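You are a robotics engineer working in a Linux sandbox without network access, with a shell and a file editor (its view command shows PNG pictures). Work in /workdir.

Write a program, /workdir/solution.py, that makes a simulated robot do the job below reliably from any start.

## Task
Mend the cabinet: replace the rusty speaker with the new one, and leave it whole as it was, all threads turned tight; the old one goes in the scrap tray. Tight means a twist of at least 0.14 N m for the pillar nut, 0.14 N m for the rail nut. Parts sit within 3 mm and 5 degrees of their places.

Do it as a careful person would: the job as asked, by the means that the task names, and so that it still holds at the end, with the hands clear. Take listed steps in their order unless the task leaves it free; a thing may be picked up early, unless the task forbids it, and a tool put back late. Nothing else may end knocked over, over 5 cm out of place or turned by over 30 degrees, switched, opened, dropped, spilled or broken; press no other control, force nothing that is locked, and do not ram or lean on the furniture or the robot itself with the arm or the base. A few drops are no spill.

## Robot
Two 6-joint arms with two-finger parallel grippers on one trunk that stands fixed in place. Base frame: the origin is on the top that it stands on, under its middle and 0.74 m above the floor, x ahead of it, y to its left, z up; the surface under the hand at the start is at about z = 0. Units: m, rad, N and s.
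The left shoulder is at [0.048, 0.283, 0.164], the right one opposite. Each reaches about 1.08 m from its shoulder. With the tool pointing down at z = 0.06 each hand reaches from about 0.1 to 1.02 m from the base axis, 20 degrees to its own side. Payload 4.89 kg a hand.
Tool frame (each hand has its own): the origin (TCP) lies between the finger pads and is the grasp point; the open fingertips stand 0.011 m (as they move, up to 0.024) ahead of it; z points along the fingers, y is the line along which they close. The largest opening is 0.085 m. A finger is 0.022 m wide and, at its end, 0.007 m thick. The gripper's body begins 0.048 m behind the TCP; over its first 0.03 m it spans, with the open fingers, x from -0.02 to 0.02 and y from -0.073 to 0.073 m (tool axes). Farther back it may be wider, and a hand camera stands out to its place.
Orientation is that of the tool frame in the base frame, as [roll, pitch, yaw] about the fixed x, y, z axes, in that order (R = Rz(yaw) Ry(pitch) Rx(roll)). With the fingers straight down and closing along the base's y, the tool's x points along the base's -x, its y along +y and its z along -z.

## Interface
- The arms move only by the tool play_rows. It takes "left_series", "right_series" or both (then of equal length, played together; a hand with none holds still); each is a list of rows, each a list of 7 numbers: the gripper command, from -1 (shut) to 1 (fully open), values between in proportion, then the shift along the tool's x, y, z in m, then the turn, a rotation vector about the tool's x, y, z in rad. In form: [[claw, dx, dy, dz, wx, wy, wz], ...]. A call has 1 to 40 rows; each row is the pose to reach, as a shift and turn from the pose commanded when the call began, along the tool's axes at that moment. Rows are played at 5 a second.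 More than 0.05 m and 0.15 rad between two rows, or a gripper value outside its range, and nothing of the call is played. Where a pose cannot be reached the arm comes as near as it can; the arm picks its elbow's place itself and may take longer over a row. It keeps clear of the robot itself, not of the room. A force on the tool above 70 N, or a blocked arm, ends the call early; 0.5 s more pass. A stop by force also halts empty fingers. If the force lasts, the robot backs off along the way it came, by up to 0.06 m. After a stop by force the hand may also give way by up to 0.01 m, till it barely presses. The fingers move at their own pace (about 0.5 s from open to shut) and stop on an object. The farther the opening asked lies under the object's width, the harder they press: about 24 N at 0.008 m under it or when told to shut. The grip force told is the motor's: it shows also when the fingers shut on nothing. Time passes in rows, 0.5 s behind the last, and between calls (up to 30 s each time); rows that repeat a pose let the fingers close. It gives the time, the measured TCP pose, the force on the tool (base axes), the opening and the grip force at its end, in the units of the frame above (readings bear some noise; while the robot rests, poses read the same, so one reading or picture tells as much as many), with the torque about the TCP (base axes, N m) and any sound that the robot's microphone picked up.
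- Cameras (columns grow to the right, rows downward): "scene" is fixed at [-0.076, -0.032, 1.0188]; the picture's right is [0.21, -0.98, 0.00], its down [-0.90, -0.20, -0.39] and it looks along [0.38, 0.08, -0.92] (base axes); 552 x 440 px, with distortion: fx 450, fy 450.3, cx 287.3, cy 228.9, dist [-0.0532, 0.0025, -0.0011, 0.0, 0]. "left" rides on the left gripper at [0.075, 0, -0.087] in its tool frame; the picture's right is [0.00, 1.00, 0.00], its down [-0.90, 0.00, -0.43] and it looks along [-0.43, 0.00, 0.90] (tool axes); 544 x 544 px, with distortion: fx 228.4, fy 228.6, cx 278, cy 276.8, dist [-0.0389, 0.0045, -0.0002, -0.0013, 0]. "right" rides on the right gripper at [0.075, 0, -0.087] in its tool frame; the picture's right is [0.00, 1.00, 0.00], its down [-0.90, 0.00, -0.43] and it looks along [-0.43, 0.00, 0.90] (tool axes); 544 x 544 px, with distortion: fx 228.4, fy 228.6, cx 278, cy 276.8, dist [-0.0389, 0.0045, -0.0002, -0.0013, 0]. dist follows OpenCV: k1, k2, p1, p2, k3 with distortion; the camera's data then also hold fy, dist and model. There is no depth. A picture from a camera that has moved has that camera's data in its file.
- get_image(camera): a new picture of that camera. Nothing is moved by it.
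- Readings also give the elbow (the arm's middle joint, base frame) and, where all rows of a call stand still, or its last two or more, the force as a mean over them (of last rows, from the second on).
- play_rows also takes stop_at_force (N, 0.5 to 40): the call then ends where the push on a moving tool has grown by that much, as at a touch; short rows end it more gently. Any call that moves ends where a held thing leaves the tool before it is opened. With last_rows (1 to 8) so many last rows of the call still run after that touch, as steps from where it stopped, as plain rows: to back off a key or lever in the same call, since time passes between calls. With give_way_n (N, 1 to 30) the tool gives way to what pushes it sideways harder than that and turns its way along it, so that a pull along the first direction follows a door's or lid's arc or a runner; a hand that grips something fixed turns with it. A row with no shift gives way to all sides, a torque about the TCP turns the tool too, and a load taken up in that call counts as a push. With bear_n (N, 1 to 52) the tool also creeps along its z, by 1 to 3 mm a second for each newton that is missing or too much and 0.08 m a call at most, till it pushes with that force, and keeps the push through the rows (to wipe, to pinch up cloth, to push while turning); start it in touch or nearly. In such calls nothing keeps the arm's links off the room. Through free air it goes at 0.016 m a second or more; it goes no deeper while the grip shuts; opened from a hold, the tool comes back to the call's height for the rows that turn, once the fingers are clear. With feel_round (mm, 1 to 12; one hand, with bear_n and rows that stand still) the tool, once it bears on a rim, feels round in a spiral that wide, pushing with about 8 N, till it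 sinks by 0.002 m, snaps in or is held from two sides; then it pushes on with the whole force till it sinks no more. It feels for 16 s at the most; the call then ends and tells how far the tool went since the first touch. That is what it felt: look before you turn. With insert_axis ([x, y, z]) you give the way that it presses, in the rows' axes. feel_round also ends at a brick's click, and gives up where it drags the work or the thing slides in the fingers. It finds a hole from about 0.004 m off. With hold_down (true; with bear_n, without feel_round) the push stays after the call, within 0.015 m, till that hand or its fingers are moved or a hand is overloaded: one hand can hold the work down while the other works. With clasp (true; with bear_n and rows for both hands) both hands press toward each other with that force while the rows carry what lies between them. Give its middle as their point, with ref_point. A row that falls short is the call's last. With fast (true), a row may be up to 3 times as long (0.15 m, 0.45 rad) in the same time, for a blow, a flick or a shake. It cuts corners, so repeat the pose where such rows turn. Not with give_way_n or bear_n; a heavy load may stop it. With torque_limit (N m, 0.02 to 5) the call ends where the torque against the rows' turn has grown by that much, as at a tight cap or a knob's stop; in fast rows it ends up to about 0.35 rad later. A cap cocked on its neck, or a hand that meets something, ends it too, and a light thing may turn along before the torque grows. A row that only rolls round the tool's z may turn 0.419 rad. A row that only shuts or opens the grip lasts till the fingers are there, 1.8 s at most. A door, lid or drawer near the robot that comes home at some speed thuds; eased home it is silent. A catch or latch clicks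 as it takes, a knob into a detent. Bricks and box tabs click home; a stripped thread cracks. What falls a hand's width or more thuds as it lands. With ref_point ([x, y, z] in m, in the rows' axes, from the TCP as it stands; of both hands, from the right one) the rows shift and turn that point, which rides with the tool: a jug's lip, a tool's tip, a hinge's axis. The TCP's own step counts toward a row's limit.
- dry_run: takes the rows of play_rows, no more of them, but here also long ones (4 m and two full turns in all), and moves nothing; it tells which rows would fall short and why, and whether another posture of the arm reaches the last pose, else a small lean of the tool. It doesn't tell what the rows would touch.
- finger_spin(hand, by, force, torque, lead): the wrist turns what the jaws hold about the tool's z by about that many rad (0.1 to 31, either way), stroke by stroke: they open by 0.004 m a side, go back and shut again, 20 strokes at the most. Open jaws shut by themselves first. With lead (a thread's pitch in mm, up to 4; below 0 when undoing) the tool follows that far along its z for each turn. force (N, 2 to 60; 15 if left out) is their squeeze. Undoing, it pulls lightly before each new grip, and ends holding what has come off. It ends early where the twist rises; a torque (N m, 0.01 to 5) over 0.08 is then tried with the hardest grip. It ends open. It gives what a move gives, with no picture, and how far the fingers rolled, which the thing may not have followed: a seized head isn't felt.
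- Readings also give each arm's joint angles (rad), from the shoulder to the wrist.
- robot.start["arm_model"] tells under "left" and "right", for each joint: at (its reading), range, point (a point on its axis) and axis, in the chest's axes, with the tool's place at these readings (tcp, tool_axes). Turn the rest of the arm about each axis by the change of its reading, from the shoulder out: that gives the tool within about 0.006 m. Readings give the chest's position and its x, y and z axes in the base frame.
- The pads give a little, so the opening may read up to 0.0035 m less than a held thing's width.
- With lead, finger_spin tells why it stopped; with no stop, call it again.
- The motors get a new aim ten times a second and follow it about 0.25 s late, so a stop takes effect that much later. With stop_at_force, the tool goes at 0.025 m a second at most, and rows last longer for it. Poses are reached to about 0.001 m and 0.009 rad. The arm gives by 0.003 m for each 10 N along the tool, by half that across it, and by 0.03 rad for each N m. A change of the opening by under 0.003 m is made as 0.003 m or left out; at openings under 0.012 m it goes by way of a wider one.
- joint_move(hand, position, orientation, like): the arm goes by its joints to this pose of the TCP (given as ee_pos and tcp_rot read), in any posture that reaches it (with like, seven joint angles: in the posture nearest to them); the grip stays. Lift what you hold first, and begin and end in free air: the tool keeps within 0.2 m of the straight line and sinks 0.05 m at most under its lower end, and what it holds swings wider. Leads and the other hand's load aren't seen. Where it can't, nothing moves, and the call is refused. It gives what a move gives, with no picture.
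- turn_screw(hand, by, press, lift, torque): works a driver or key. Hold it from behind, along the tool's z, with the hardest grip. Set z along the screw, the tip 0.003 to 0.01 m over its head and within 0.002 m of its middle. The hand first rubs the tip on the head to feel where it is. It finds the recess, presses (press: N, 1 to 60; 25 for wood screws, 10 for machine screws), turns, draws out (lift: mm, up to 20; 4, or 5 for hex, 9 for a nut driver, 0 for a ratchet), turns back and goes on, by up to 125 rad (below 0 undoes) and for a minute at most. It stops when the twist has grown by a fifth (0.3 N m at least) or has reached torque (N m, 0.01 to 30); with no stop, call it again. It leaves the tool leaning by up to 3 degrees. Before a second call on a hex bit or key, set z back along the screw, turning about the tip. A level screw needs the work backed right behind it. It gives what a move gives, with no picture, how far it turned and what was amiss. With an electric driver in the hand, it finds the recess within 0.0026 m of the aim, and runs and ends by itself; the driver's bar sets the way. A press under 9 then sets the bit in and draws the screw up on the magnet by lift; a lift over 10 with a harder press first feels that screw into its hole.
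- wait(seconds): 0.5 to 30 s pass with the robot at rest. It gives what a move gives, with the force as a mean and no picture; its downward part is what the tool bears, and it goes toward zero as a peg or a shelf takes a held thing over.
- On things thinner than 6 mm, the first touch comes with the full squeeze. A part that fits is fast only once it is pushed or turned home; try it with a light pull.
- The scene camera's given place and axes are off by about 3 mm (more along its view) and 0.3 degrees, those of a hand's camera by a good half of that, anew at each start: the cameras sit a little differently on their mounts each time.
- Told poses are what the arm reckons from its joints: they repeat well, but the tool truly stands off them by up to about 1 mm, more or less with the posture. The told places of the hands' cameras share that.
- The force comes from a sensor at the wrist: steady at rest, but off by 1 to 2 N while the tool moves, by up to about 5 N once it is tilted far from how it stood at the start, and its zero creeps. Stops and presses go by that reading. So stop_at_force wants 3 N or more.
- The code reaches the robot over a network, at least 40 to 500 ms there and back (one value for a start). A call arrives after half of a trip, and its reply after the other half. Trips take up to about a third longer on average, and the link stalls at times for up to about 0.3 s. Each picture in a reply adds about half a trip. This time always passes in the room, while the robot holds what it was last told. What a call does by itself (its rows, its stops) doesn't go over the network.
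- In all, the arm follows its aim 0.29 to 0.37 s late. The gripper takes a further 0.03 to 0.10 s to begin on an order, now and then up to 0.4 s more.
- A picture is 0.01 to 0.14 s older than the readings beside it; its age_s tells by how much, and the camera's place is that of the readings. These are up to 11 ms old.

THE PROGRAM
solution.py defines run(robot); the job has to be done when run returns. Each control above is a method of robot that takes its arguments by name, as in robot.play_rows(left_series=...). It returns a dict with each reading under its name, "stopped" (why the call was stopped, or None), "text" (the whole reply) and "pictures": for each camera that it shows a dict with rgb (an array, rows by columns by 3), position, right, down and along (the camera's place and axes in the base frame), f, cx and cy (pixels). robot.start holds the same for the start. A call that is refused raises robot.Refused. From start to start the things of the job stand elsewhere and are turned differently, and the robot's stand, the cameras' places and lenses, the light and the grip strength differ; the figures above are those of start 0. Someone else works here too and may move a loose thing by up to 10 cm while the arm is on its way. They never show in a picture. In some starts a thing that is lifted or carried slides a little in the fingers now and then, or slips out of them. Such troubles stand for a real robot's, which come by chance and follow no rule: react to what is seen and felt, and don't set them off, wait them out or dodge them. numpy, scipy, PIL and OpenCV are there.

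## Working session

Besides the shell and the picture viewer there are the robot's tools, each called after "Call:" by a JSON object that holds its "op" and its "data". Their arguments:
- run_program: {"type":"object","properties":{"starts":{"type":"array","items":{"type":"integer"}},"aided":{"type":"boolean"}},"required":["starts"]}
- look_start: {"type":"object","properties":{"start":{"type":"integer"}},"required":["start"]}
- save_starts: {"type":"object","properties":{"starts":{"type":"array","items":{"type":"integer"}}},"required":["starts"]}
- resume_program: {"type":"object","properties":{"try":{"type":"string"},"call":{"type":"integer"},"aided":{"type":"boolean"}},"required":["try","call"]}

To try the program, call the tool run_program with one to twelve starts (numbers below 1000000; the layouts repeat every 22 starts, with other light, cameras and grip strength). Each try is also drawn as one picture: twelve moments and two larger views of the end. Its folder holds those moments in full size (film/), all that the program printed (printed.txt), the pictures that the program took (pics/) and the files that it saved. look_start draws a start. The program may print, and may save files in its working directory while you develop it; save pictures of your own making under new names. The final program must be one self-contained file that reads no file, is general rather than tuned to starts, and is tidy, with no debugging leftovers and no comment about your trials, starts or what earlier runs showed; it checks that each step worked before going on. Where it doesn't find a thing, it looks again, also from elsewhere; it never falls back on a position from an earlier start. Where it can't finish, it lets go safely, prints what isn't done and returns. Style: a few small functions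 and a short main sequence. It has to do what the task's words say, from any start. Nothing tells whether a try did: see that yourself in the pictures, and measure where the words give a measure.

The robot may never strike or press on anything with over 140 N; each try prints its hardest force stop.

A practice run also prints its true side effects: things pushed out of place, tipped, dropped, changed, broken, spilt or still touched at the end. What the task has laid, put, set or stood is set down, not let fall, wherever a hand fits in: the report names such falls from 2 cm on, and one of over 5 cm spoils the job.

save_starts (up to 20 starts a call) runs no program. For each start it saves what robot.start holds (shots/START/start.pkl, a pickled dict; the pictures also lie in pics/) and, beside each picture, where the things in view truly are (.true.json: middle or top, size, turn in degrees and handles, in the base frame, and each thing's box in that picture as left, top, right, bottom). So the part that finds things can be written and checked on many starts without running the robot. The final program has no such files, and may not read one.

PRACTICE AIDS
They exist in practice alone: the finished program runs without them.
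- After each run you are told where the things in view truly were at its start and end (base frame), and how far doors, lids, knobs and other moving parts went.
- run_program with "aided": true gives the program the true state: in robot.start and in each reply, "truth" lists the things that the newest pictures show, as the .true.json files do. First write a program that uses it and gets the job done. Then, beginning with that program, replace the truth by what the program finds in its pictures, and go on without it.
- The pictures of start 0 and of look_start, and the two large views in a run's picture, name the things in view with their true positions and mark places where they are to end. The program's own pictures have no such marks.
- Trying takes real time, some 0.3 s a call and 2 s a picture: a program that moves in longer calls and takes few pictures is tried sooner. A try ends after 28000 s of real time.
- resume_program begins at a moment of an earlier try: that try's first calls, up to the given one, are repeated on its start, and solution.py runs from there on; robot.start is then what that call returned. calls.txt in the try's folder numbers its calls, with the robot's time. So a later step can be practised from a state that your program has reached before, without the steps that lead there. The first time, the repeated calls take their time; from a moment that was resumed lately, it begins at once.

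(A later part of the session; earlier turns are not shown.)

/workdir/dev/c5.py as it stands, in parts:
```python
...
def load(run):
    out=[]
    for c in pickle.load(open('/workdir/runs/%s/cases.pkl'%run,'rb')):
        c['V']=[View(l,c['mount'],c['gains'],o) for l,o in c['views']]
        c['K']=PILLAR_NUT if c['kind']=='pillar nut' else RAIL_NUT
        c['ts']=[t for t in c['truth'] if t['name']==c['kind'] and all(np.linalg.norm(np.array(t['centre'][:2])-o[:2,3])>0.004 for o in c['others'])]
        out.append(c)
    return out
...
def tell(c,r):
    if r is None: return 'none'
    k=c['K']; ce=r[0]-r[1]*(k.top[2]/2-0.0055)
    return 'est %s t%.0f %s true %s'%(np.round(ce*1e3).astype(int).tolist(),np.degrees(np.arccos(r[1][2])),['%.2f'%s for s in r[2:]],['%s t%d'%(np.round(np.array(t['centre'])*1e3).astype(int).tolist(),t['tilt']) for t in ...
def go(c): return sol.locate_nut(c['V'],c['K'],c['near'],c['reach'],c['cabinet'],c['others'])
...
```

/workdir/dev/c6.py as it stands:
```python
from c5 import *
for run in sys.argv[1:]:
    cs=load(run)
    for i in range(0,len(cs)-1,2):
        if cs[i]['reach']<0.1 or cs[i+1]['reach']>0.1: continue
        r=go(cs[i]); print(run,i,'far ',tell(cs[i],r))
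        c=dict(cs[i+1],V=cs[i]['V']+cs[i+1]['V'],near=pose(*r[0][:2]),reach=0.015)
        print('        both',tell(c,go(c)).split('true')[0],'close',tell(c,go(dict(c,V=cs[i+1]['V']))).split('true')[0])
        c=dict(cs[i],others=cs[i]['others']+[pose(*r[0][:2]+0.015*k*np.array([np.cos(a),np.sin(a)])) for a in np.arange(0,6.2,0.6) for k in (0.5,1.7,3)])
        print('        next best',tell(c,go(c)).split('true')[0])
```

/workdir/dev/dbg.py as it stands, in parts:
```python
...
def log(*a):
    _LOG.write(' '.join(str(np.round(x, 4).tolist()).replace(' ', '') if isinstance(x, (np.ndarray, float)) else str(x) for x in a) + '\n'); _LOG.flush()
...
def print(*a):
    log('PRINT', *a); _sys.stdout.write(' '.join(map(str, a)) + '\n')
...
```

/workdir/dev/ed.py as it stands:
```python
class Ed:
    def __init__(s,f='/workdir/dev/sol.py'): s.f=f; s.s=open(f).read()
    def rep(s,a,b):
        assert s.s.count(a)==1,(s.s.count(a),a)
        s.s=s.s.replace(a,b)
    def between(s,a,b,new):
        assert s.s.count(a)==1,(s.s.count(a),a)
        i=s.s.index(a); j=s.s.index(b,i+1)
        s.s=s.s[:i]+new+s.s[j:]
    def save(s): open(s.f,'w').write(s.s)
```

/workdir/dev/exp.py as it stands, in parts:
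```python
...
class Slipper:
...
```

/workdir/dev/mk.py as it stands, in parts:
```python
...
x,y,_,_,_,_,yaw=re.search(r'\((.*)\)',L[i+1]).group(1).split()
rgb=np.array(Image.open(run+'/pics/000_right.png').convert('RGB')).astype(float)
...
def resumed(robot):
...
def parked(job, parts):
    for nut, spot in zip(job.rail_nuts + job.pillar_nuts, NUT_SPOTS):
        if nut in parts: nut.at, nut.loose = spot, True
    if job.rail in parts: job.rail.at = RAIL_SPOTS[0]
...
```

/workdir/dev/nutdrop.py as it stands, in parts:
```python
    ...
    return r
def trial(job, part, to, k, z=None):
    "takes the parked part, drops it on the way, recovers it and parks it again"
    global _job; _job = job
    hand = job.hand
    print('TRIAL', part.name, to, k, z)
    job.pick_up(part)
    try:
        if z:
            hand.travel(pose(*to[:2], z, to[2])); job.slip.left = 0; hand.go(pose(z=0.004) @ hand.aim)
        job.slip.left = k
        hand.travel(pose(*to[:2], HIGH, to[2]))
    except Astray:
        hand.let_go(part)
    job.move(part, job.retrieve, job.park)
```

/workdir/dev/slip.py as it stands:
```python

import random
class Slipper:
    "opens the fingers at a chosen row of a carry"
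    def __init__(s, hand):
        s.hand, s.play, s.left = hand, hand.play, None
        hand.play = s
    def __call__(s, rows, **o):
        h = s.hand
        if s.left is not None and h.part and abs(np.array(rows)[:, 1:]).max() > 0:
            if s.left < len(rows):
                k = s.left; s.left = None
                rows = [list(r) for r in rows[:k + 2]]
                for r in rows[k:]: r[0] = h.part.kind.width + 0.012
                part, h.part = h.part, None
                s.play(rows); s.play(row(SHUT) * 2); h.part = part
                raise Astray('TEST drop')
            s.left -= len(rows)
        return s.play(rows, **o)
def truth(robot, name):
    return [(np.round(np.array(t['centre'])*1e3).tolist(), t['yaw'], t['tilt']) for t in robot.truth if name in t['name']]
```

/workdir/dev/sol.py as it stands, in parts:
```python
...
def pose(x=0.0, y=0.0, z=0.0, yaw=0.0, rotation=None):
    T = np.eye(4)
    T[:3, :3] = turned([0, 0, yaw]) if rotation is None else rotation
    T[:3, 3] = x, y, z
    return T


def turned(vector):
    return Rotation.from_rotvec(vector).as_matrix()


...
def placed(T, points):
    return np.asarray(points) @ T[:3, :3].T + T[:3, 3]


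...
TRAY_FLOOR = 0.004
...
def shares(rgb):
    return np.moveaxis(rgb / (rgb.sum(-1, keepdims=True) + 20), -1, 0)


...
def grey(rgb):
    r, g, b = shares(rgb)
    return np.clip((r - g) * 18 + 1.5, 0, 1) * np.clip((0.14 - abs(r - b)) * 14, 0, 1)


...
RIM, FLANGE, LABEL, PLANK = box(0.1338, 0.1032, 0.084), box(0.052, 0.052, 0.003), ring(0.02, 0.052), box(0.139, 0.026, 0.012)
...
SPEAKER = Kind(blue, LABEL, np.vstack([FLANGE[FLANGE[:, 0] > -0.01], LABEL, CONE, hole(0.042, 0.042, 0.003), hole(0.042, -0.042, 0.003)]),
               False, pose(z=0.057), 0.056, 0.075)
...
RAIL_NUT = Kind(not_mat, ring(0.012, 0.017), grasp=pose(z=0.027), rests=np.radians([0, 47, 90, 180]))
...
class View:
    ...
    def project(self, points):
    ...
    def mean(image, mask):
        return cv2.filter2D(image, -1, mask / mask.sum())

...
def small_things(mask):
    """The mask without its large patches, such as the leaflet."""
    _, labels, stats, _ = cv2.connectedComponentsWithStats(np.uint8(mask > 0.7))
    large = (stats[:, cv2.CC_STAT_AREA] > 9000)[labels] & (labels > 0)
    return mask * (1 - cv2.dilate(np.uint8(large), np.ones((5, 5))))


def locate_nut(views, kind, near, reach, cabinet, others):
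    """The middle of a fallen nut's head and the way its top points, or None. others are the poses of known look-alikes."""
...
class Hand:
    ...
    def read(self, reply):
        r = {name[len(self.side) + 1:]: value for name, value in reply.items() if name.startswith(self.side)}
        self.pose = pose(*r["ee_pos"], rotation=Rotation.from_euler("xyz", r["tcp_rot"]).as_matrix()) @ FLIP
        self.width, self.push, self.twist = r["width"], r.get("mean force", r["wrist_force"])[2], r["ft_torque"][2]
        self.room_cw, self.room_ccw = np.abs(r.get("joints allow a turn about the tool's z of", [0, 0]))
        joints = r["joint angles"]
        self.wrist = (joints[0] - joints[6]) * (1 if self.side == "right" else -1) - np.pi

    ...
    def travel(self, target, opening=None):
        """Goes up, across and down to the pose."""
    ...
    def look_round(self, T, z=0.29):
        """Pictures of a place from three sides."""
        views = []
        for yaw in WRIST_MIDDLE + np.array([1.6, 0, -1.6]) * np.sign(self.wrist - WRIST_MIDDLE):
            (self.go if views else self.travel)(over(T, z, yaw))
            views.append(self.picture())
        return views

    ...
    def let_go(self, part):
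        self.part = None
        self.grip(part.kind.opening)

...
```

View /tmp/m.png

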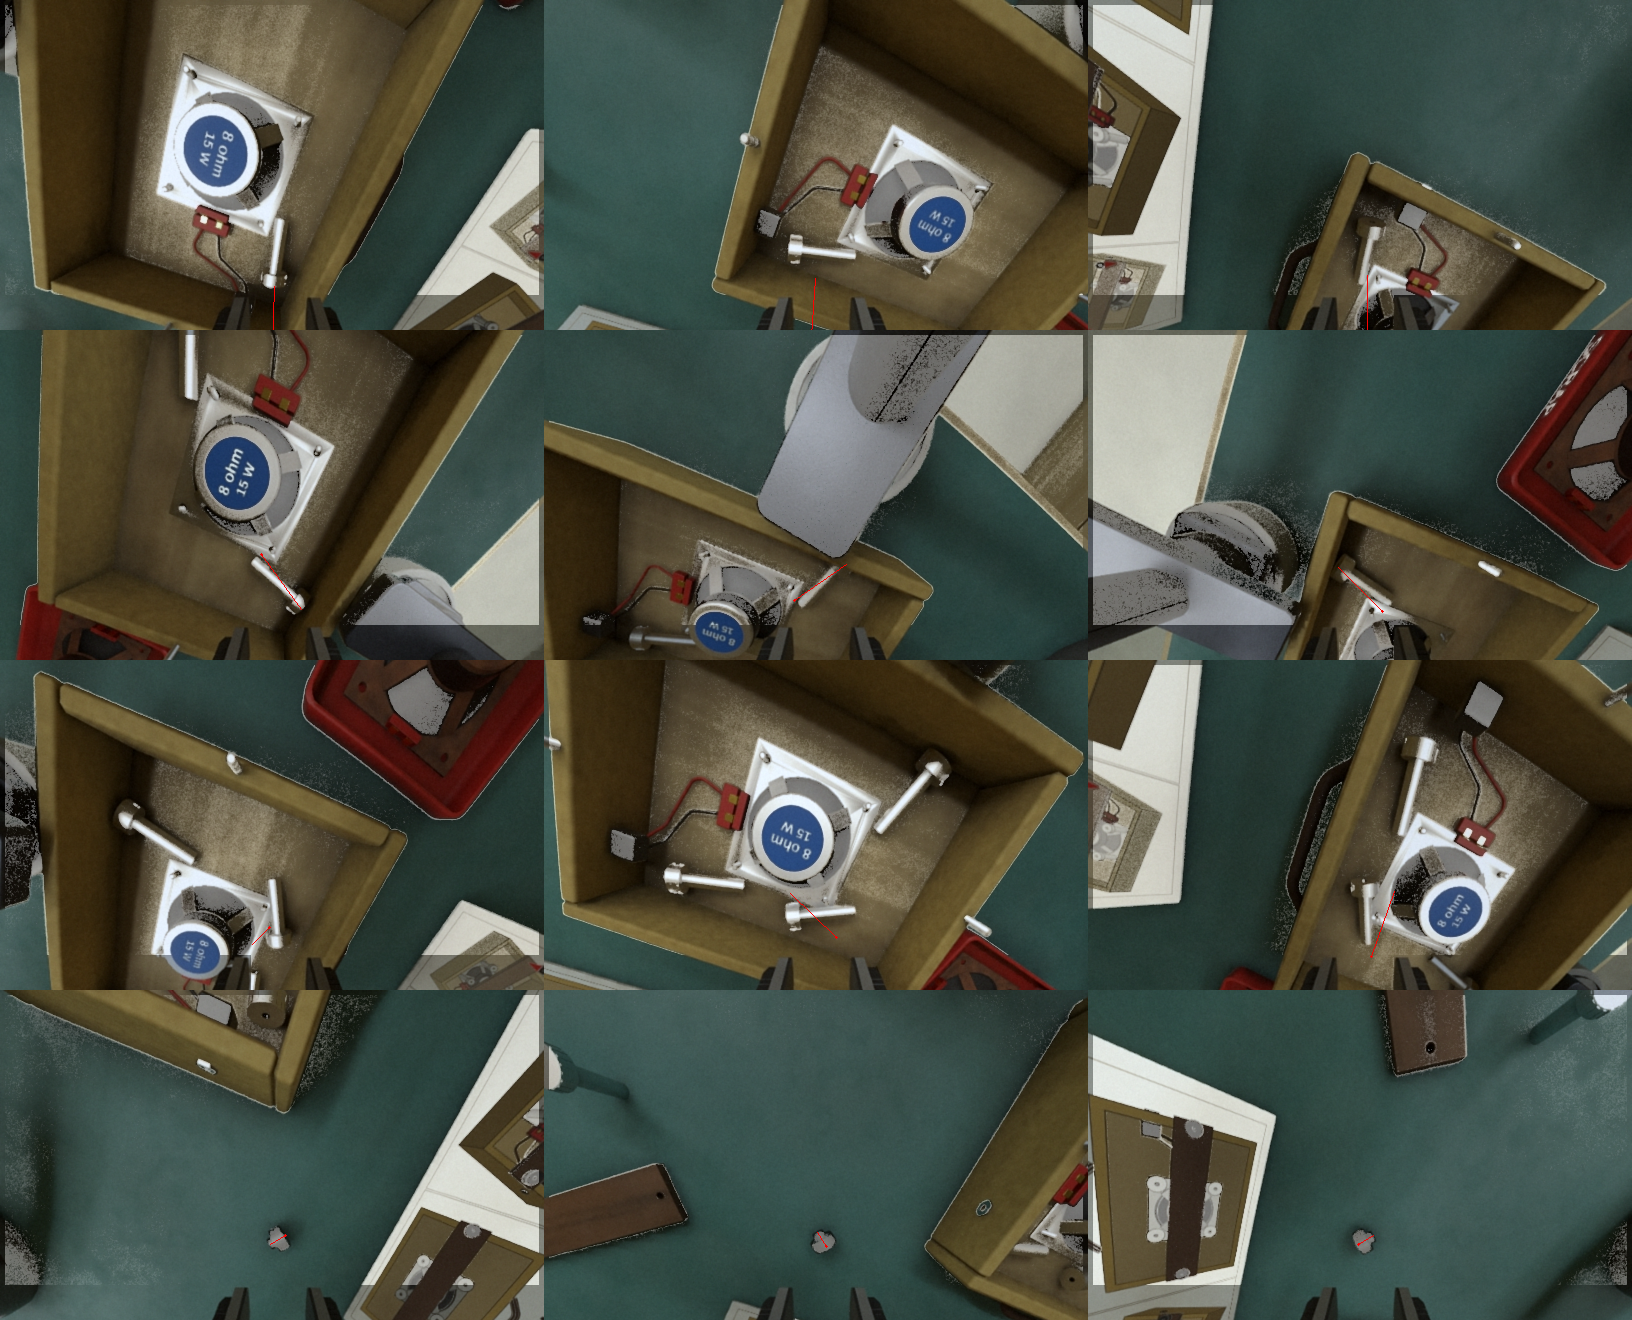

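```bash
cd /workdir && cat > /tmp/e.py <<'EOF'
import sys; sys.path.insert(0,'/workdir/dev')
from ed import Ed
e=Ed()
e.between("def small_things(","def locate_nut(",'''def nut_mask(view, kind, cabinet):
    """Where a picture has a nut's colour, but for large patches outside the cabinet, such as the leaflet."""
    mask = view.mask(grey if kind is RAIL_NUT else shiny)
    _, labels, stats, _ = cv2.connectedComponentsWithStats(np.uint8(mask > 0.6))
    large = cv2.dilate(np.uint8((stats[:, cv2.CC_STAT_AREA] > 5000)[labels] & (labels > 0)), np.ones((5, 5)))
    cv2.fillConvexPoly(large, cv2.convexHull(np.int32(view.project(placed(cabinet, RIM[:, :3])))), 0)
    return mask * (1 - large)


''')
e.rep("masks = [small_things(view.mask(grey)) for view in views]","masks = [nut_mask(view, kind, cabinet) for view in views]")
e.rep('''@dataclass(eq=False)
class Kind:''','''def shiny(rgb):
    return grey(rgb)


@dataclass(eq=False)
class Kind:''')
e.save()
EOF
python3 /tmp/e.py; cd dev; cat > c7.py <<'EOF'
from c5 import *
def gate(rgb):
    r,g,b=shares(rgb); return np.clip((r - g) * 18 + 1.5, 0, 1)
def lb(rgb,lo,k): return np.clip(np.log((rgb[...,2]+5)/lo)*k,0,1)
M={'grey':grey,
 'lb60':lambda x:gate(x)*lb(x,60,1.0),
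 'lbmed':lambda x:gate(x)*lb(x,np.median(x[:290,:,2])+5,0.9),
 'avg':lambda x:(gate(x)*lb(x,60,1.0)+grey(x))/2}
cs=load('024_start40')+load('025_start79')
for name in sys.argv[1:]:
    sol.shiny=M[name]; print(name)
    for i in range(0,len(cs),2):
        if cs[i]['K'] is RAIL_NUT: continue
        r=go(cs[i]); c=dict(cs[i+1],V=cs[i]['V']+cs[i+1]['V'],near=pose(*r[0][:2]),reach=0.015)
        t=cs[i]['ts'][0]['centre']
        d=dict(cs[i],others=cs[i]['others']+[pose(*np.array(t[:2])+0.015*k*np.array([np.cos(a),np.sin(a)])) for a in np.arange(0,6.2,0.6) for k in (0.5,1.7,2.6)])
        print(' ',i,tell(cs[i],r),'| both',tell(c,go(c)).split('true')[0],'| false %.2f'%go(d)[2],flush=True)
EOF
(python3 c7.py grey lb60 > /tmp/a.txt &) ; python3 c7.py lbmed avg; sleep 5; cat /tmp/a.txt
```

```text
lbmed
  0 est [307, -305, 31] t0 ['0.22'] true ['[308, -305, 31] t0'] | both est [307, -305, 31] t0 ['0.15']  | false 0.16
  2 est [230, -56, 63] t0 ['0.34'] true ['[231, -56, 55] t0'] | both est [231, -56, 64] t0 ['0.25']  | false 0.34
  4 est [145, -31, 25] t84 ['0.31'] true ['[231, -92, 47] t0'] | both est [145, -31, 25] t83 ['0.25']  | false 0.31
  10 est [352, -427, 9] t84 ['0.23'] true ['[354, -427, 9] t84'] | both est [352, -427, 9] t84 ['0.19']  | false 0.13
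  12 est [140, -45, 25] t84 ['0.30'] true ['[255, -72, 25] t84'] | both est [141, -45, 25] t84 ['0.25']  | false 0.29
  14 est [134, -9, 26] t84 ['0.20'] true ['[113, 39, 25] t84'] | both est [134, -9, 25] t84 ['0.18']  | false 0.16
  16 est [157, -26, 56] t97 ['0.28'] true ['[229, 30, 25] t85'] | both est [138, -34, 27] t89 ['0.29']  | false 0.26
avg
  0 est [309, -308, 31] t0 ['0.62'] true ['[308, -305, 31] t0'] | both est [309, -307, 31] t0 ['0.51']  | false 0.26
  2 est [230, -56, 62] t0 ['0.38'] true ['[231, -56, 55] t0'] | both est [230, -56, 63] t0 ['0.40']  | false 0.28
  4 est [231, -97, 47] t0 ['0.48'] true ['[231, -92, 47] t0'] | both est [230, -97, 47] t0 ['0.37']  | false 0.36
  10 est [353, -427, 9] t84 ['0.70'] true ['[354, -427, 9] t84'] | both est [353, -427, 9] t84 ['0.66']  | false 0.20
  12 est [255, -71, 29] t75 ['0.40'] true ['[255, -72, 25] t84'] | both est [255, -71, 28] t79 ['0.34']  | false 0.27
  14 est [114, 29, 50] t55 ['0.25'] true ['[113, 39, 25] t84'] | both est [111, 35, 31] t98 ['0.28']  | false 0.24
  16 est [225, 29, 35] t86 ['0.33'] true ['[229, 30, 25] t85'] | both est [223, 29, 34] t65 ['0.30']  | false 0.25
grey
  0 est [309, -307, 31] t0 ['0.66'] true ['[308, -305, 31] t0'] | both est [309, -307, 31] t0 ['0.56']  | false 0.40
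  2 est [229, -40, 65] t39 ['0.44'] true ['[231, -56, 55] t0'] | both est [230, -55, 62] t0 ['0.41']  | false 0.35
  4 est [230, -97, 47] t0 ['0.49'] true ['[231, -92, 47] t0'] | both est [230, -97, 47] t0 ['0.40']  | false 0.40
  10 est [353, -427, 9] t84 ['0.79'] true ['[354, -427, 9] t84'] | both est [353, -427, 9] t84 ['0.75']  | false 0.22
  12 est [252, -73, 31] t73 ['0.41'] true ['[255, -72, 25] t84'] | both est [251, -72, 32] t95 ['0.41']  | false 0.39
  14 est [118, 36, 43] t41 ['0.37'] true ['[113, 39, 25] t84'] | both est [114, 35, 28] t90 ['0.30']  | false 0.35
  16 est [225, 28, 33] t68 ['0.42'] true ['[229, 30, 25] t85'] | both est [226, 29, 30] t73 ['0.39']  | false 0.29
lb60
  0 est [309, -308, 31] t0 ['0.59'] true ['[308, -305, 31] t0'] | both est [309, -308, 31] t0 ['0.46']  | false 0.25
  2 est [231, -56, 62] t0 ['0.41'] true ['[231, -56, 55] t0'] | both est [231, -56, 64] t0 ['0.39']  | false 0.31
  4 est [211, -18, 85] t0 ['0.39'] true ['[231, -92, 47] t0'] | both est [211, -19, 90] t0 ['0.20']  | false 0.39
  10 est [352, -428, 9] t84 ['0.60'] true ['[354, -427, 9] t84'] | both est [353, -428, 9] t84 ['0.56']  | false 0.18
  12 est [254, -71, 35] t84 ['0.36'] true ['[255, -72, 25] t84'] | both est [255, -71, 26] t88 ['0.33']  | false 0.31
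  14 est [187, -35, 100] t0 ['0.26'] true ['[113, 39, 25] t84'] | both est [187, -35, 102] t0 ['0.17']  | false 0.26
  16 est [179, -1, 111] t0 ['0.33'] true ['[229, 30, 25] t85'] | both est [182, -25, 57] t61 ['0.26']  | false 0.33
```

```bash
cd /workdir && cat > /tmp/e.py <<'EOF'
import sys; sys.path.insert(0,'/workdir/dev')
from ed import Ed
e=Ed()
e.between("def grey(","@dataclass",'''def grey(rgb):
    r, g, b = shares(rgb)
    return np.clip((r - g) * 18 + 1.5, 0, 1) * np.clip((0.14 - abs(r - b)) * 14, 0, 1)


def shiny(rgb):
    return grey(rgb) * (1 + np.clip(np.log((rgb[..., 2] + 5) / 60), 0, 1)) / 2


''')
e.rep('''        return np.c_[x[:, :2], z + inside * x[:, 2]], np.c_[sin * np.cos(x[:, 4]), sin * np.sin(x[:, 4]), cos]
''','''        return np.c_[x[:, :2], z + inside * x[:, 2]], np.c_[sin * np.cos(x[:, 4]), sin * np.sin(x[:, 4]), cos]
''')
e.rep("return steps.mean(1) - 0.3 * steps.std(1) - taken","return steps.mean(1) - 0.3 * steps.std(1) - taken - 3 * np.minimum(x[:, 2] - FLOOR, 0.02)")
e.rep("np.r_[near[:2, 3], 0.056, half, 0]","np.r_[near[:2, 3], FLOOR + 0.04, half, 0]")
e.rep("TRAY_FLOOR = 0.004\n","FLOOR, TRAY_FLOOR = 0.016, 0.004\n")
e.rep('OLD_SPEAKER, pose(z=0.016)','OLD_SPEAKER, pose(z=FLOOR)')
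e.rep('speaker", SPEAKER, pose(z=0.016)','speaker", SPEAKER, pose(z=FLOOR)')
e.rep('''            head, axis, score = locate_nut(self.hand.look_round(near), part.kind, near, 0.15, self.cabinet, others)
            if score < 0.25:
                break
            near = pose(*head[:2], 0, -1.8)
            head, axis, score = locate_nut(self.hand.look_round(near, head[2] + 0.12), part.kind, near, 0.015, self.cabinet, others)
''','''            views = self.hand.look_round(near)
            head, axis, score = locate_nut(views, part.kind, near, 0.15, self.cabinet, others)
            if score < 0.2:
                break
            near = pose(*head[:2], 0, -1.8)
            views += self.hand.look_round(near, max(head[2] + 0.12, 0.15))
            head, axis, score = locate_nut(views, part.kind, near, 0.02, self.cabinet, others)
''')
e.save()
EOF
python3 /tmp/e.py; cd dev; sed -i "s/^M={/M={'sol':sol.shiny,/" c7.py; (python3 c6.py 024_start40 | grep -A2 " 6 \| 8 " > /tmp/a.txt &); python3 c7.py sol; cat /tmp/a.txt; cd ..
python3 - <<'EOF'
s=open('/workdir/dev/nutdrop.py').read()
s=s.replace("def trial(job, part, to, k, z=None):","def trial(job, part, to, k, z=None, tilt=0.25):")
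s=s.replace("hand.travel(pose(*to[:2], z, to[2])); job","hand.travel(pose(*to[:2], z, to[2]) @ pose(rotation=turned([0, tilt, 0]))); job")
open('/workdir/dev/nutdrop.py','w').write(s)
EOF
cat dev/slip.py dev/nutdrop.py > dev/exp.py; cat >> dev/exp.py <<'EOF'
def _run(robot):
    job = resumed(robot); job.slip = Slipper(job.hand)
    parked(job, job.rail_nuts + job.pillar_nuts + [job.rail])
    p, r = job.pillar_nuts, job.rail_nuts
    c = lambda x, y, a=-1.6: (*placed(job.cabinet, [x, y, 0])[:2], a)
    for a in [(p[3], (0.28, -0.25, -1.8), 0, 0.12), (r[0], (0.28, -0.25, -1.6), 0, 0.1, 0.7), (p[2], c(0.04, 0.05, -1.6), 0, 0.14), (p[1], c(-0.06, 0.04, -1.0), 0, 0.17)]:
        try:
            trial(job, *a)
        except Trouble as t:
            print('FAILED', t); job.hand.let_go(a[0])
EOF
python3 dev/mk.py runs/022_start79 dev/exp.py
```

```text
sol
  0 est [309, -308, 31] t0 ['0.62'] true ['[308, -305, 31] t0'] | both est [309, -307, 31] t0 ['0.51']  | false 0.29
  2 est [230, -56, 61] t0 ['0.39'] true ['[231, -56, 55] t0'] | both est [230, -56, 63] t0 ['0.39']  | false 0.38
  4 est [231, -97, 47] t0 ['0.51'] true ['[231, -92, 47] t0'] | both est [231, -97, 47] t0 ['0.41']  | false 0.36
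  10 est [353, -427, 9] t84 ['0.70'] true ['[354, -427, 9] t84'] | both est [353, -427, 9] t84 ['0.65']  | false 0.20
  12 est [252, -72, 29] t93 ['0.43'] true ['[255, -72, 25] t84'] | both est [252, -72, 28] t92 ['0.37']  | false 0.31
  14 est [118, 36, 44] t40 ['0.31'] true ['[113, 39, 25] t84'] | both est [120, 37, 33] t101 ['0.24']  | false 0.25
  16 est [225, 29, 30] t74 ['0.39'] true ['[229, 30, 25] t85'] | both est [223, 29, 34] t64 ['0.35']  | false 0.30
```

Call:
{"op": "resume_program", "data": {"try": "022_start79", "call": 274, "aided": true}}

```text
start 79: the program ran to its end; ended at 1680 s after 467 calls; force stops 0; side effects: none; picture: runs/026_start79/film.png
truly, at the start (base frame, m): practice cabinet middle [0.197, -0.017, 0.054], turned -81.0 degrees; new speaker middle [0.064, 0.208, 0.026], turned -91.0 degrees; back rail middle [0.185, -0.019, 0.09], turned -81.0 degrees; pillar nut middle [0.137, 0.016, 0.05], turned -81.0 degrees; pillar nut middle [0.22, 0.029, 0.05], turned -81.0 degrees; pillar nut middle [0.15, -0.067, 0.05], turned -81.0 degrees; pillar nut middle [0.233, -0.054, 0.05], turned -81.0 degrees; rail nut middle [0.164, 0.108, 0.104], turned -81.0 degrees; rail nut middle [0.205, -0.146, 0.104], turned -81.0 degrees; rusty speaker middle [0.185, -0.019, 0.042], turned -81.0 degrees; scrap tray top [0.243, 0.25, 0.004], turned -90.0 degrees; leaflet middle [0.526, -0.059, 0.133], turned -80.0 degrees; scrap tray middle [0.243, 0.25, 0.014], turned -90.0 degrees
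truly, at the end (base frame, m): practice cabinet middle [0.194, -0.018, 0.054], turned -81.0 degrees; new speaker middle [0.182, -0.02, 0.042], turned -82.0 degrees; back rail middle [0.481, -0.475, 0.006], turned -46.0 degrees; pillar nut middle [0.258, -0.075, 0.025], turned 12.0 degrees; pillar nut middle [0.228, 0.034, 0.025], turned 33.0 degrees; pillar nut middle [0.4, -0.492, 0.009], turned 107.0 degrees; rail nut middle [0.384, -0.561, 0.009], turned -37.0 degrees; rail nut middle [0.3, -0.167, 0.009], turned 19.0 degrees; rusty speaker middle [0.243, 0.249, 0.03], turned -90.0 degrees; scrap tray top [0.243, 0.25, 0.004], turned -90.0 degrees; leaflet middle [0.526, -0.059, 0.133], turned -80.0 degrees; scrap tray middle [0.243, 0.25, 0.014], turned -90.0 degrees
0 s0.34 true [250, -76, 25] t84 [400, -492, 9] t84
the fingers missed the pillar nut
   est [257, -75, 31] t72 s0.45 true [258, -76, 25] t84 [400, -492, 9] t84
   est [254, -75, 33] t67 s0.39 true [258, -76, 25] t84 [400, -492, 9] t84
the fingers missed the pillar nut
   est [255, -75, 32] t100 s0.42 true [258, -76, 25] t84 [400, -492, 9] t84
   est [254, -75, 33] t67 s0.39 true [258, -76, 25] t84 [400, -492, 9] t84
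the fingers missed the pillar nut
   est [254, -75, 33] t68 s0.42 true [258, -76, 25] t84 [400, -492, 9] t84
   est [254, -75, 33] t67 s0.39 true [258, -76, 25] t84 [400, -492, 9] t84
the fingers missed the pillar nut
   est [254, -75, 34] t66 s0.42 true [258, -76, 25] t84 [400, -492, 9] t84
   est [254, -75, 32] t69 s0.38 true [258, -76, 25] t84 [400, -492, 9] t84
the fingers missed the pillar nut
   est [254, -74, 33] t69 s0.44 true [258, -76, 25] t84 [400, -492, 9] t84
   est [254, -74, 32] t70 s0.39 true [258, -76, 25] t84 [400, -492, 9] t84
the fingers missed the pillar nut
FAILED the pillar nut keeps going astray
TRIAL pillar nut (np.float64(0.2148066657288674), np.float64(0.04662057376431744), -1.0) 0 0.17
   est [255, -77, 26] t82 s0.46 true [258, -76, 25] t84 [228, 34, 25] t85 [400, -492, 9] t84
   est [254, -74, 33] t68 s0.40 true [258, -76, 25] t84 [228, 34, 25] t85 [400, -492, 9] t84
the fingers missed the pillar nut
   est [254, -76, 35] t62 s0.43 true [258, -76, 25] t84 [228, 34, 25] t85 [400, -492, 9] t84
   est [254, -75, 32] t69 s0.42 true [258, -76, 25] t84 [228, 34, 25] t85 [400, -492, 9] t84
the fingers missed the pillar nut
   est [209, 15, 37] t59 s0.38 true [258, -76, 25] t84 [228, 34, 25] t85 [400, -492, 9] t84
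   est [222, 32, 33] t67 s0.37 true [258, -76, 25] t84 [228, 34, 25] t85 [400, -492, 9] t84
the fingers missed the pillar nut
   est [255, -76, 26] t81 s0.46 true [258, -76, 25] t84 [228, 34, 25] t85 [400, -492, 9] t84
   est [253, -75, 33] t68 s0.41 true [258, -76, 25] t84 [228, 34, 25] t85 [400, -492, 9] t84
the fingers missed the pillar nut
   est [223, 31, 34] t66 s0.39 true [258, -75, 25] t84 [228, 34, 25] t85 [400, -492, 9] t84
   est [222, 31, 33] t66 s0.38 true [258, -75, 25] t84 [228, 34, 25] t85 [400, -492, 9] t84
the fingers missed the pillar nut
   est [254, -75, 29] t93 s0.49 true [258, -75, 25] t84 [228, 34, 25] t85 [400, -492, 9] t84
   est [255, -75, 26] t88 s0.41 true [258, -75, 25] t84 [228, 34, 25] t85 [400, -492, 9] t84
the fingers missed the pillar nut
FAILED the pillar nut keeps going astray
```

```bash
cd /workdir; head -50 runs/026_start79/printed.txt | cut -c1-150; grep -v "    = " runs/026_start79/log.txt | grep -v "look_round\|PRINT    est" | sed -n 14,62p | cut -c1-200
```

```text
TRIAL pillar nut (0.28, -0.25, -1.8) 0 0.12
   est [266, -266, 9] t84 s0.71 true [265, -268, 9] t84
   est [266, -266, 9] t84 s0.60 true [265, -268, 9] t84
   est [324, -484, 9] t84 s0.70 true [322, -485, 9] t84
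   est [324, -484, 9] t84 s0.60 true [322, -485, 9] t84
the fingers missed the pillar nut
   est [326, -479, 9] t84 s0.66 true [323, -479, 9] t84
   est [325, -479, 9] t84 s0.57 true [323, -479, 9] t84
the fingers missed the pillar nut
   est [323, -453, 9] t84 s0.68 true [321, -452, 9] t84 [400, -492, 9] t84
   est [322, -453, 9] t84 s0.64 true [321, -452, 9] t84 [400, -492, 9] t84
   est [340, -484, 31] t0 s0.73 true [339, -485, 31] t0 [400, -492, 9] t84
   est [340, -483, 31] t0 s0.60 true [339, -485, 31] t0 [400, -492, 9] t84
TRIAL rail nut (0.28, -0.25, -1.6) 0 0.1
FAILED the hand did not get where it was sent
TRIAL pillar nut (np.float64(0.24010768712006025), np.float64(-0.050641229203560956), -1.6) 0 0.14
   est [246, -75, 31] t95 s0.40 true [250, -76, 25] t84 [400, -492, 9] t84
   est [245, -74, 32] t100 s0.34 true [250, -76, 25] t84 [400, -492, 9] t84
the fingers missed the pillar nut
   est [257, -75, 31] t72 s0.45 true [258, -76, 25] t84 [400, -492, 9] t84
   est [254, -75, 33] t67 s0.39 true [258, -76, 25] t84 [400, -492, 9] t84
the fingers missed the pillar nut
   est [255, -75, 32] t100 s0.42 true [258, -76, 25] t84 [400, -492, 9] t84
   est [254, -75, 33] t67 s0.39 true [258, -76, 25] t84 [400, -492, 9] t84
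the fingers missed the pillar nut
   est [254, -75, 33] t68 s0.42 true [258, -76, 25] t84 [400, -492, 9] t84
   est [254, -75, 33] t67 s0.39 true [258, -76, 25] t84 [400, -492, 9] t84
the fingers missed the pillar nut
   est [254, -75, 34] t66 s0.42 true [258, -76, 25] t84 [400, -492, 9] t84
   est [254, -75, 32] t69 s0.38 true [258, -76, 25] t84 [400, -492, 9] t84
the fingers missed the pillar nut
   est [254, -74, 33] t69 s0.44 true [258, -76, 25] t84 [400, -492, 9] t84
   est [254, -74, 32] t70 s0.39 true [258, -76, 25] t84 [400, -492, 9] t84
the fingers missed the pillar nut
FAILED the pillar nut keeps going astray
TRIAL pillar nut (np.float64(0.2148066657288674), np.float64(0.04662057376431744), -1.0) 0 0.17
   est [255, -77, 26] t82 s0.46 true [258, -76, 25] t84 [228, 34, 25] t85 [400, -492, 9] t84
   est [254, -74, 33] t68 s0.40 true [258, -76, 25] t84 [228, 34, 25] t85 [400, -492, 9] t84
the fingers missed the pillar nut
   est [254, -76, 35] t62 s0.43 true [258, -76, 25] t84 [228, 34, 25] t85 [400, -492, 9] t84
   est [254, -75, 32] t69 s0.42 true [258, -76, 25] t84 [228, 34, 25] t85 [400, -492, 9] t84
the fingers missed the pillar nut
   est [209, 15, 37] t59 s0.38 true [258, -76, 25] t84 [228, 34, 25] t85 [400, -492, 9] t84
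   est [222, 32, 33] t67 s0.37 true [258, -76, 25] t84 [228, 34, 25] t85 [400, -492, 9] t84
the fingers missed the pillar nut
   est [255, -76, 26] t81 s0.46 true [258, -76, 25] t84 [228, 34, 25] t85 [400, -492, 9] t84
   est [253, -75, 33] t68 s0.41 true [258, -76, 25] t84 [228, 34, 25] t85 [400, -492, 9] t84
the fingers missed the pillar nut
   est [223, 31, 34] t66 s0.39 true [258, -75, 25] t84 [228, 34, 25] t85 [400, -492, 9] t84
   est [222, 31, 33] t66 s0.38 true [258, -75, 25] t84 [228, 34, 25] t85 [400, -492, 9] t84
13 go.play t785 [280.9,-250.6,200.4] q-1.80 F [0.4,-0.4,-0.5] T [0.04,0.03,0.03] w23.5 g37   
14 go.play t787 [280.2,-250.8,119.9] q-1.80 F [0.1,0.1,1.2] T [-0.08,0.01,0.02] w23.5 g37   
15 go.play t788 [281.2,-250.7,124.4] q-1.80 F [-0.2,0.2,0.0] T [-0.05,-0.04,-0.01] w34.3 g0   
16 go.play t790 [280.4,-250.9,124.0] q-1.80 F [-0.2,0.4,0.5] T [-0.06,-0.03,-0.02] w0.0 g26   
17 grip.play t791 [280.4,-250.9,124.0] q-1.80 F [-0.1,0.4,0.5] T [-0.08,-0.04,-0.03] w31.9 g0   
18 go.play t793 [280.7,-251.1,199.2] q-1.80 F [-0.6,-0.4,0.7] T [0.02,-0.1,0.0] w31.9 g0   
19 go.play t795 [281.1,-251.3,290.2] q-1.00 F [0.2,-0.2,-0.5] T [0.02,0.04,0.02] w31.9 g0   
21 go.play t799 [281.1,-251.3,289.9] q-2.60 F [1.3,-0.5,-0.8] T [0.07,0.21,-0.02] w31.9 g0   
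23 go.play t803 [280.2,-250.8,290.7] q-4.20 F [0.7,-0.4,-0.5] T [0.02,0.1,0.01] w31.9 g0   
25 go.play t808 [268.2,-281.0,200.3] q-4.20 F [0.0,-0.5,0.1] T [0.08,0.0,0.01] w31.9 g0   
26 go.play t809 [268.0,-280.9,150.5] q-4.20 F [0.5,0.0,1.1] T [0.0,0.05,0.0] w31.9 g0   
28 go.play t813 [267.8,-280.7,150.3] q-2.60 F [0.5,0.2,0.0] T [-0.07,0.06,0.02] w31.9 g0   
30 go.play t817 [267.3,-280.5,150.1] q-1.00 F [0.1,0.2,0.5] T [-0.03,0.01,0.02] w31.9 g0   
32 go.play t824 [267.4,-280.4,199.9] q-1.01 F [-0.5,0.5,-0.4] T [-0.08,-0.05,-0.01] w31.9 g0   
33 go.play t827 [274.4,-276.9,199.7] q-2.00 F [-0.1,-0.2,-0.1] T [0.0,-0.02,0.03] w40.0 g0   
34 go.play t828 [273.8,-277.1,114.3] q-2.00 F [0.4,0.6,0.5] T [-0.08,0.06,0.02] w40.0 g0   
35 go.play t830 [263.8,-283.9,55.7] q-2.00 F [0.6,0.2,-0.8] T [-0.02,0.1,0.01] w40.0 g0   
36 go.play t832 [259.2,-286.9,26.4] q-2.00 F [0.2,0.5,1.3] T [-0.17,0.03,0.01] w40.0 g0 {'stop_at_force': 5}  
37 grip.play t834 [259.1,-286.7,26.8] q-2.00 F [1.3,0.7,2.3] T [-0.02,0.03,0.01] w22.0 g37   
38 go.play t836 [258.7,-286.6,50.6] q-2.00 F [0.4,0.3,-0.5] T [-0.05,0.09,-0.01] w22.0 g37 {'stop_at_force': 6}  
39 go.play t838 [258.9,-286.6,199.4] q-2.00 F [0.1,-0.1,-0.1] T [0.02,0.02,-0.02] w22.0 g37   
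40 go.play t841 [335.8,-485.3,199.4] q-3.14 F [0.2,1.1,-0.2] T [-0.17,0.04,0.01] w22.0 g37   
41 go.play t844 [351.5,-484.3,199.4] q-3.48 F [2.9,1.2,-0.4] T [0.07,0.08,0.13] w22.0 g37   
42 go.play t846 [350.9,-484.5,72.5] q-3.48 F [3.2,1.1,0.5] T [0.07,-0.1,0.15] w22.0 g37   
43 go.play t848 [350.9,-484.6,56.5] q-3.48 F [2.8,0.7,-0.5] T [0.07,0.04,0.06] w22.0 g36 {'stop_at_force': 4} STOP8: the force on the tool changed by as much  
44 grip.play t850 [350.8,-484.6,56.5] q-3.48 F [2.7,0.6,-0.0] T [0.08,0.05,0.04] w31.9 g0   
45 stand_up.play t851 [390.1,-484.5,60.9] q-3.46 F [2.6,0.8,0.0] T [0.08,0.03,0.09] w31.9 g0   
46 go.play t853 [390.2,-484.2,200.0] q-3.45 F [3.6,1.7,0.5] T [0.05,-0.01,0.18] w31.9 g0   
47 go.play t856 [335.0,-485.2,200.3] q-3.14 F [0.0,-0.5,0.1] T [0.05,0.0,0.01] w31.9 g0   
48 go.play t858 [334.9,-485.1,290.2] q-4.20 F [0.6,-0.3,-0.2] T [0.04,0.09,0.02] w31.9 g0   
50 go.play t862 [335.1,-485.1,290.0] q-2.60 F [0.0,0.3,-0.6] T [-0.04,0.01,-0.01] w31.9 g0   
52 go.play t866 [335.0,-485.1,289.7] q-1.00 F [0.6,-0.1,-0.5] T [0.02,0.1,0.01] w31.9 g0   
54 go.play t871 [302.0,-484.7,199.9] q-1.00 F [0.4,-0.2,0.3] T [0.03,0.04,0.03] w31.9 g0   
55 go.play t873 [302.3,-485.0,150.2] q-1.00 F [0.0,0.2,0.8] T [-0.05,-0.01,0.02] w31.9 g0   
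57 go.play t877 [301.2,-484.6,150.0] q-2.60 F [0.8,0.2,0.7] T [-0.04,0.1,0.0] w31.9 g0   
59 go.play t881 [301.2,-484.7,149.9] q-4.20 F [0.4,-0.3,0.4] T [0.02,0.06,0.01] w31.9 g0   
61 go.play t888 [301.3,-484.5,199.5] q-4.20 F [0.5,0.1,-1.0] T [-0.02,0.06,-0.01] w31.9 g0   
62 go.play t890 [312.7,-488.6,199.5] q-3.14 F [0.5,0.3,0.4] T [-0.06,0.06,0.02] w40.0 g0   
63 go.play t892 [312.3,-488.4,115.6] q-3.14 F [0.2,0.1,0.8] T [-0.04,0.01,0.01] w40.0 g0   
64 go.play t893 [304.7,-486.7,56.1] q-3.14 F [0.5,0.3,0.5] T [-0.05,0.05,0.05] w40.0 g0   
65 go.play t895 [302.3,-485.4,39.4] q-3.14 F [0.4,0.0,1.7] T [0.03,0.08,0.02] w40.0 g0 {'stop_at_force': 5} STOP6: the force on the tool changed by as much  
66 stand_up.play t896 [302.3,-485.5,41.2] q-3.14 F [0.7,0.3,0.2] T [-0.04,0.1,0.03] w40.0 g0   
67 grip.play t898 [304.0,-487.7,46.3] q-3.14 F [0.7,-1.2,11.4] T [-0.05,0.25,-0.01] w0.0 g26   
PRINT the fingers missed the pillar nut
68 grip.play t901 [304.3,-487.9,46.7] q-3.14 F [0.6,0.3,0.8] T [-0.08,0.08,0.02] w31.9 g0   
69 go.play t902 [302.4,-484.4,200.2] q-3.14 F [0.5,0.0,-0.7] T [0.03,0.08,-0.01] w31.9 g0   
70 go.play t905 [305.0,-486.3,289.4] q-4.20 F [0.7,-0.5,0.3] T [0.06,0.11,0.0] w31.9 g0   
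72 go.play t909 [304.0,-488.3,290.2] q-2.60 F [0.4,-0.4,0.3] T [0.03,0.06,0.02] w31.9 g0   
74 go.play t913 [304.7,-487.4,290.2] q-1.00 F [0.3,-0.2,-0.5] T [0.03,0.04,-0.01] w31.9 g0   
```

```bash
cd /workdir && grep -v "    = " runs/026_start79/log.txt | grep -B5 "fingers missed" | grep -v "^--" | cut -c1-150 | sed -n '13,200p' | awk 'NR<=18 || (NR>54 && NR<=66)'; grep "= locate_nut" runs/026_start79/log.txt | sed -n '11,16p;27,28p' | cut -c1-150
```

```text
201 go.play t1156 [235.0,-84.2,131.1] q-1.61 F [0.3,0.1,0.0] T [-0.04,0.06,0.0] w40.0 g0   
202 go.play t1157 [240.5,-93.2,71.8] q-1.61 F [0.3,-0.1,-0.5] T [-0.05,0.01,-0.02] w40.0 g0   
203 go.play t1159 [242.4,-95.2,58.7] q-1.61 F [-0.6,0.2,0.1] T [-0.1,-0.03,0.02] w40.0 g0 {'stop_at_force': 5} STOP5: the force on the tool changed by
204 stand_up.play t1161 [242.4,-95.0,60.8] q-1.61 F [0.1,0.6,-0.7] T [-0.14,0.03,-0.01] w40.0 g0   
205 grip.play t1162 [242.2,-94.1,60.7] q-1.61 F [0.4,0.3,-0.0] T [-0.05,0.06,-0.01] w0.0 g30   
PRINT the fingers missed the pillar nut
223 go.play t1200 [237.0,-84.4,145.3] q-1.37 F [1.0,0.3,0.0] T [-0.1,0.13,-0.04] w40.0 g0   
224 go.play t1202 [248.5,-92.1,87.0] q-1.37 F [0.6,-0.1,0.3] T [-0.04,0.07,0.01] w40.0 g0   
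225 go.play t1204 [251.5,-94.3,74.0] q-1.37 F [0.3,0.0,-0.6] T [-0.08,0.07,-0.03] w40.0 g0 {'stop_at_force': 5} STOP5: the force on the tool changed b
226 stand_up.play t1205 [251.7,-94.5,76.2] q-1.37 F [1.1,-0.4,-0.6] T [-0.02,0.12,-0.01] w40.0 g0   
227 grip.play t1207 [251.7,-94.5,76.2] q-1.37 F [1.0,-0.4,-0.6] T [0.0,0.11,0.0] w0.0 g30   
PRINT the fingers missed the pillar nut
245 go.play t1244 [237.4,-84.4,145.5] q-1.34 F [0.1,-0.6,0.4] T [0.05,0.02,0.03] w40.0 g0   
246 go.play t1246 [249.4,-92.0,87.7] q-1.34 F [0.0,0.6,-0.5] T [-0.12,-0.02,-0.01] w40.0 g0   
247 go.play t1248 [251.4,-93.9,76.0] q-1.34 F [-0.1,-0.5,-0.7] T [0.0,0.0,0.01] w39.6 g0 {'stop_at_force': 5} STOP5: the force on the tool changed by 
248 stand_up.play t1249 [251.3,-93.9,77.8] q-1.34 F [-0.3,0.0,-0.8] T [-0.04,-0.02,-0.01] w40.0 g0   
249 grip.play t1251 [251.4,-93.9,77.8] q-1.34 F [-0.2,-0.4,-0.5] T [0.02,-0.04,0.01] w0.0 g30   
PRINT the fingers missed the pillar nut
417 go.play t1582 [237.3,-84.0,144.1] q-1.36 F [0.4,-0.2,-0.7] T [-0.05,0.0,0.0] w40.0 g0   
418 go.play t1583 [249.2,-92.1,86.0] q-1.36 F [1.8,0.4,0.1] T [-0.11,0.25,-0.03] w40.0 g0   
419 go.play t1586 [252.3,-95.2,63.3] q-1.36 F [-1.0,-0.8,-1.4] T [-0.03,0.21,-0.02] w39.6 g0 {'stop_at_force': 5} STOP7: the force on the tool changed
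420 stand_up.play t1587 [252.5,-95.1,65.5] q-1.36 F [-0.8,-0.7,-1.6] T [-0.02,0.21,-0.04] w39.6 g0   
421 grip.play t1589 [253.2,-95.1,66.4] q-1.36 F [0.2,-0.6,-0.2] T [0.0,0.06,0.0] w0.0 g29   
PRINT the fingers missed the pillar nut
439 go.play t1627 [220.6,8.1,148.3] q-1.23 F [1.2,-0.7,0.3] T [0.09,0.16,0.03] w40.0 g0   
440 go.play t1629 [225.9,8.8,88.9] q-1.23 F [0.9,-0.8,0.3] T [0.12,0.1,0.03] w40.0 g0   
441 go.play t1630 [226.4,9.3,86.5] q-1.23 F [1.2,0.0,0.8] T [0.04,0.14,0.01] w40.0 g0 {'stop_at_force': 5} STOP3: the force on the tool changed by as 
442 stand_up.play t1631 [226.1,9.0,88.7] q-1.23 F [0.8,-0.1,0.5] T [0.0,0.1,0.02] w40.0 g0   
443 grip.play t1633 [226.2,9.1,88.8] q-1.23 F [0.7,-0.2,0.4] T [0.01,0.05,0.03] w0.0 g30   
PRINT the fingers missed the pillar nut
    = locate_nut [245.89, -100.47, 29.45] [2.59, -996.91, -78.55] 0.4
    = locate_nut [245.66, -99.43, 27.8] [7.86, -984.02, -177.89] 0.34
    = locate_nut [265.06, -97.76, 38.75] [311.99, -900.78, 302.08] 0.45
    = locate_nut [257.61, -98.36, 43.17] [150.15, -907.95, 391.25] 0.39
    = locate_nut [261.13, -99.32, 27.76] [248.98, -954.15, -166.16] 0.42
    = locate_nut [258.33, -97.48, 43.57] [174.89, -900.27, 398.65] 0.39
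    = locate_nut [230.06, 8.37, 49.84] [813.64, -268.8, 515.49] 0.38
    = locate_nut [229.4, 9.67, 43.36] [309.08, -865.2, 394.83] 0.37
```

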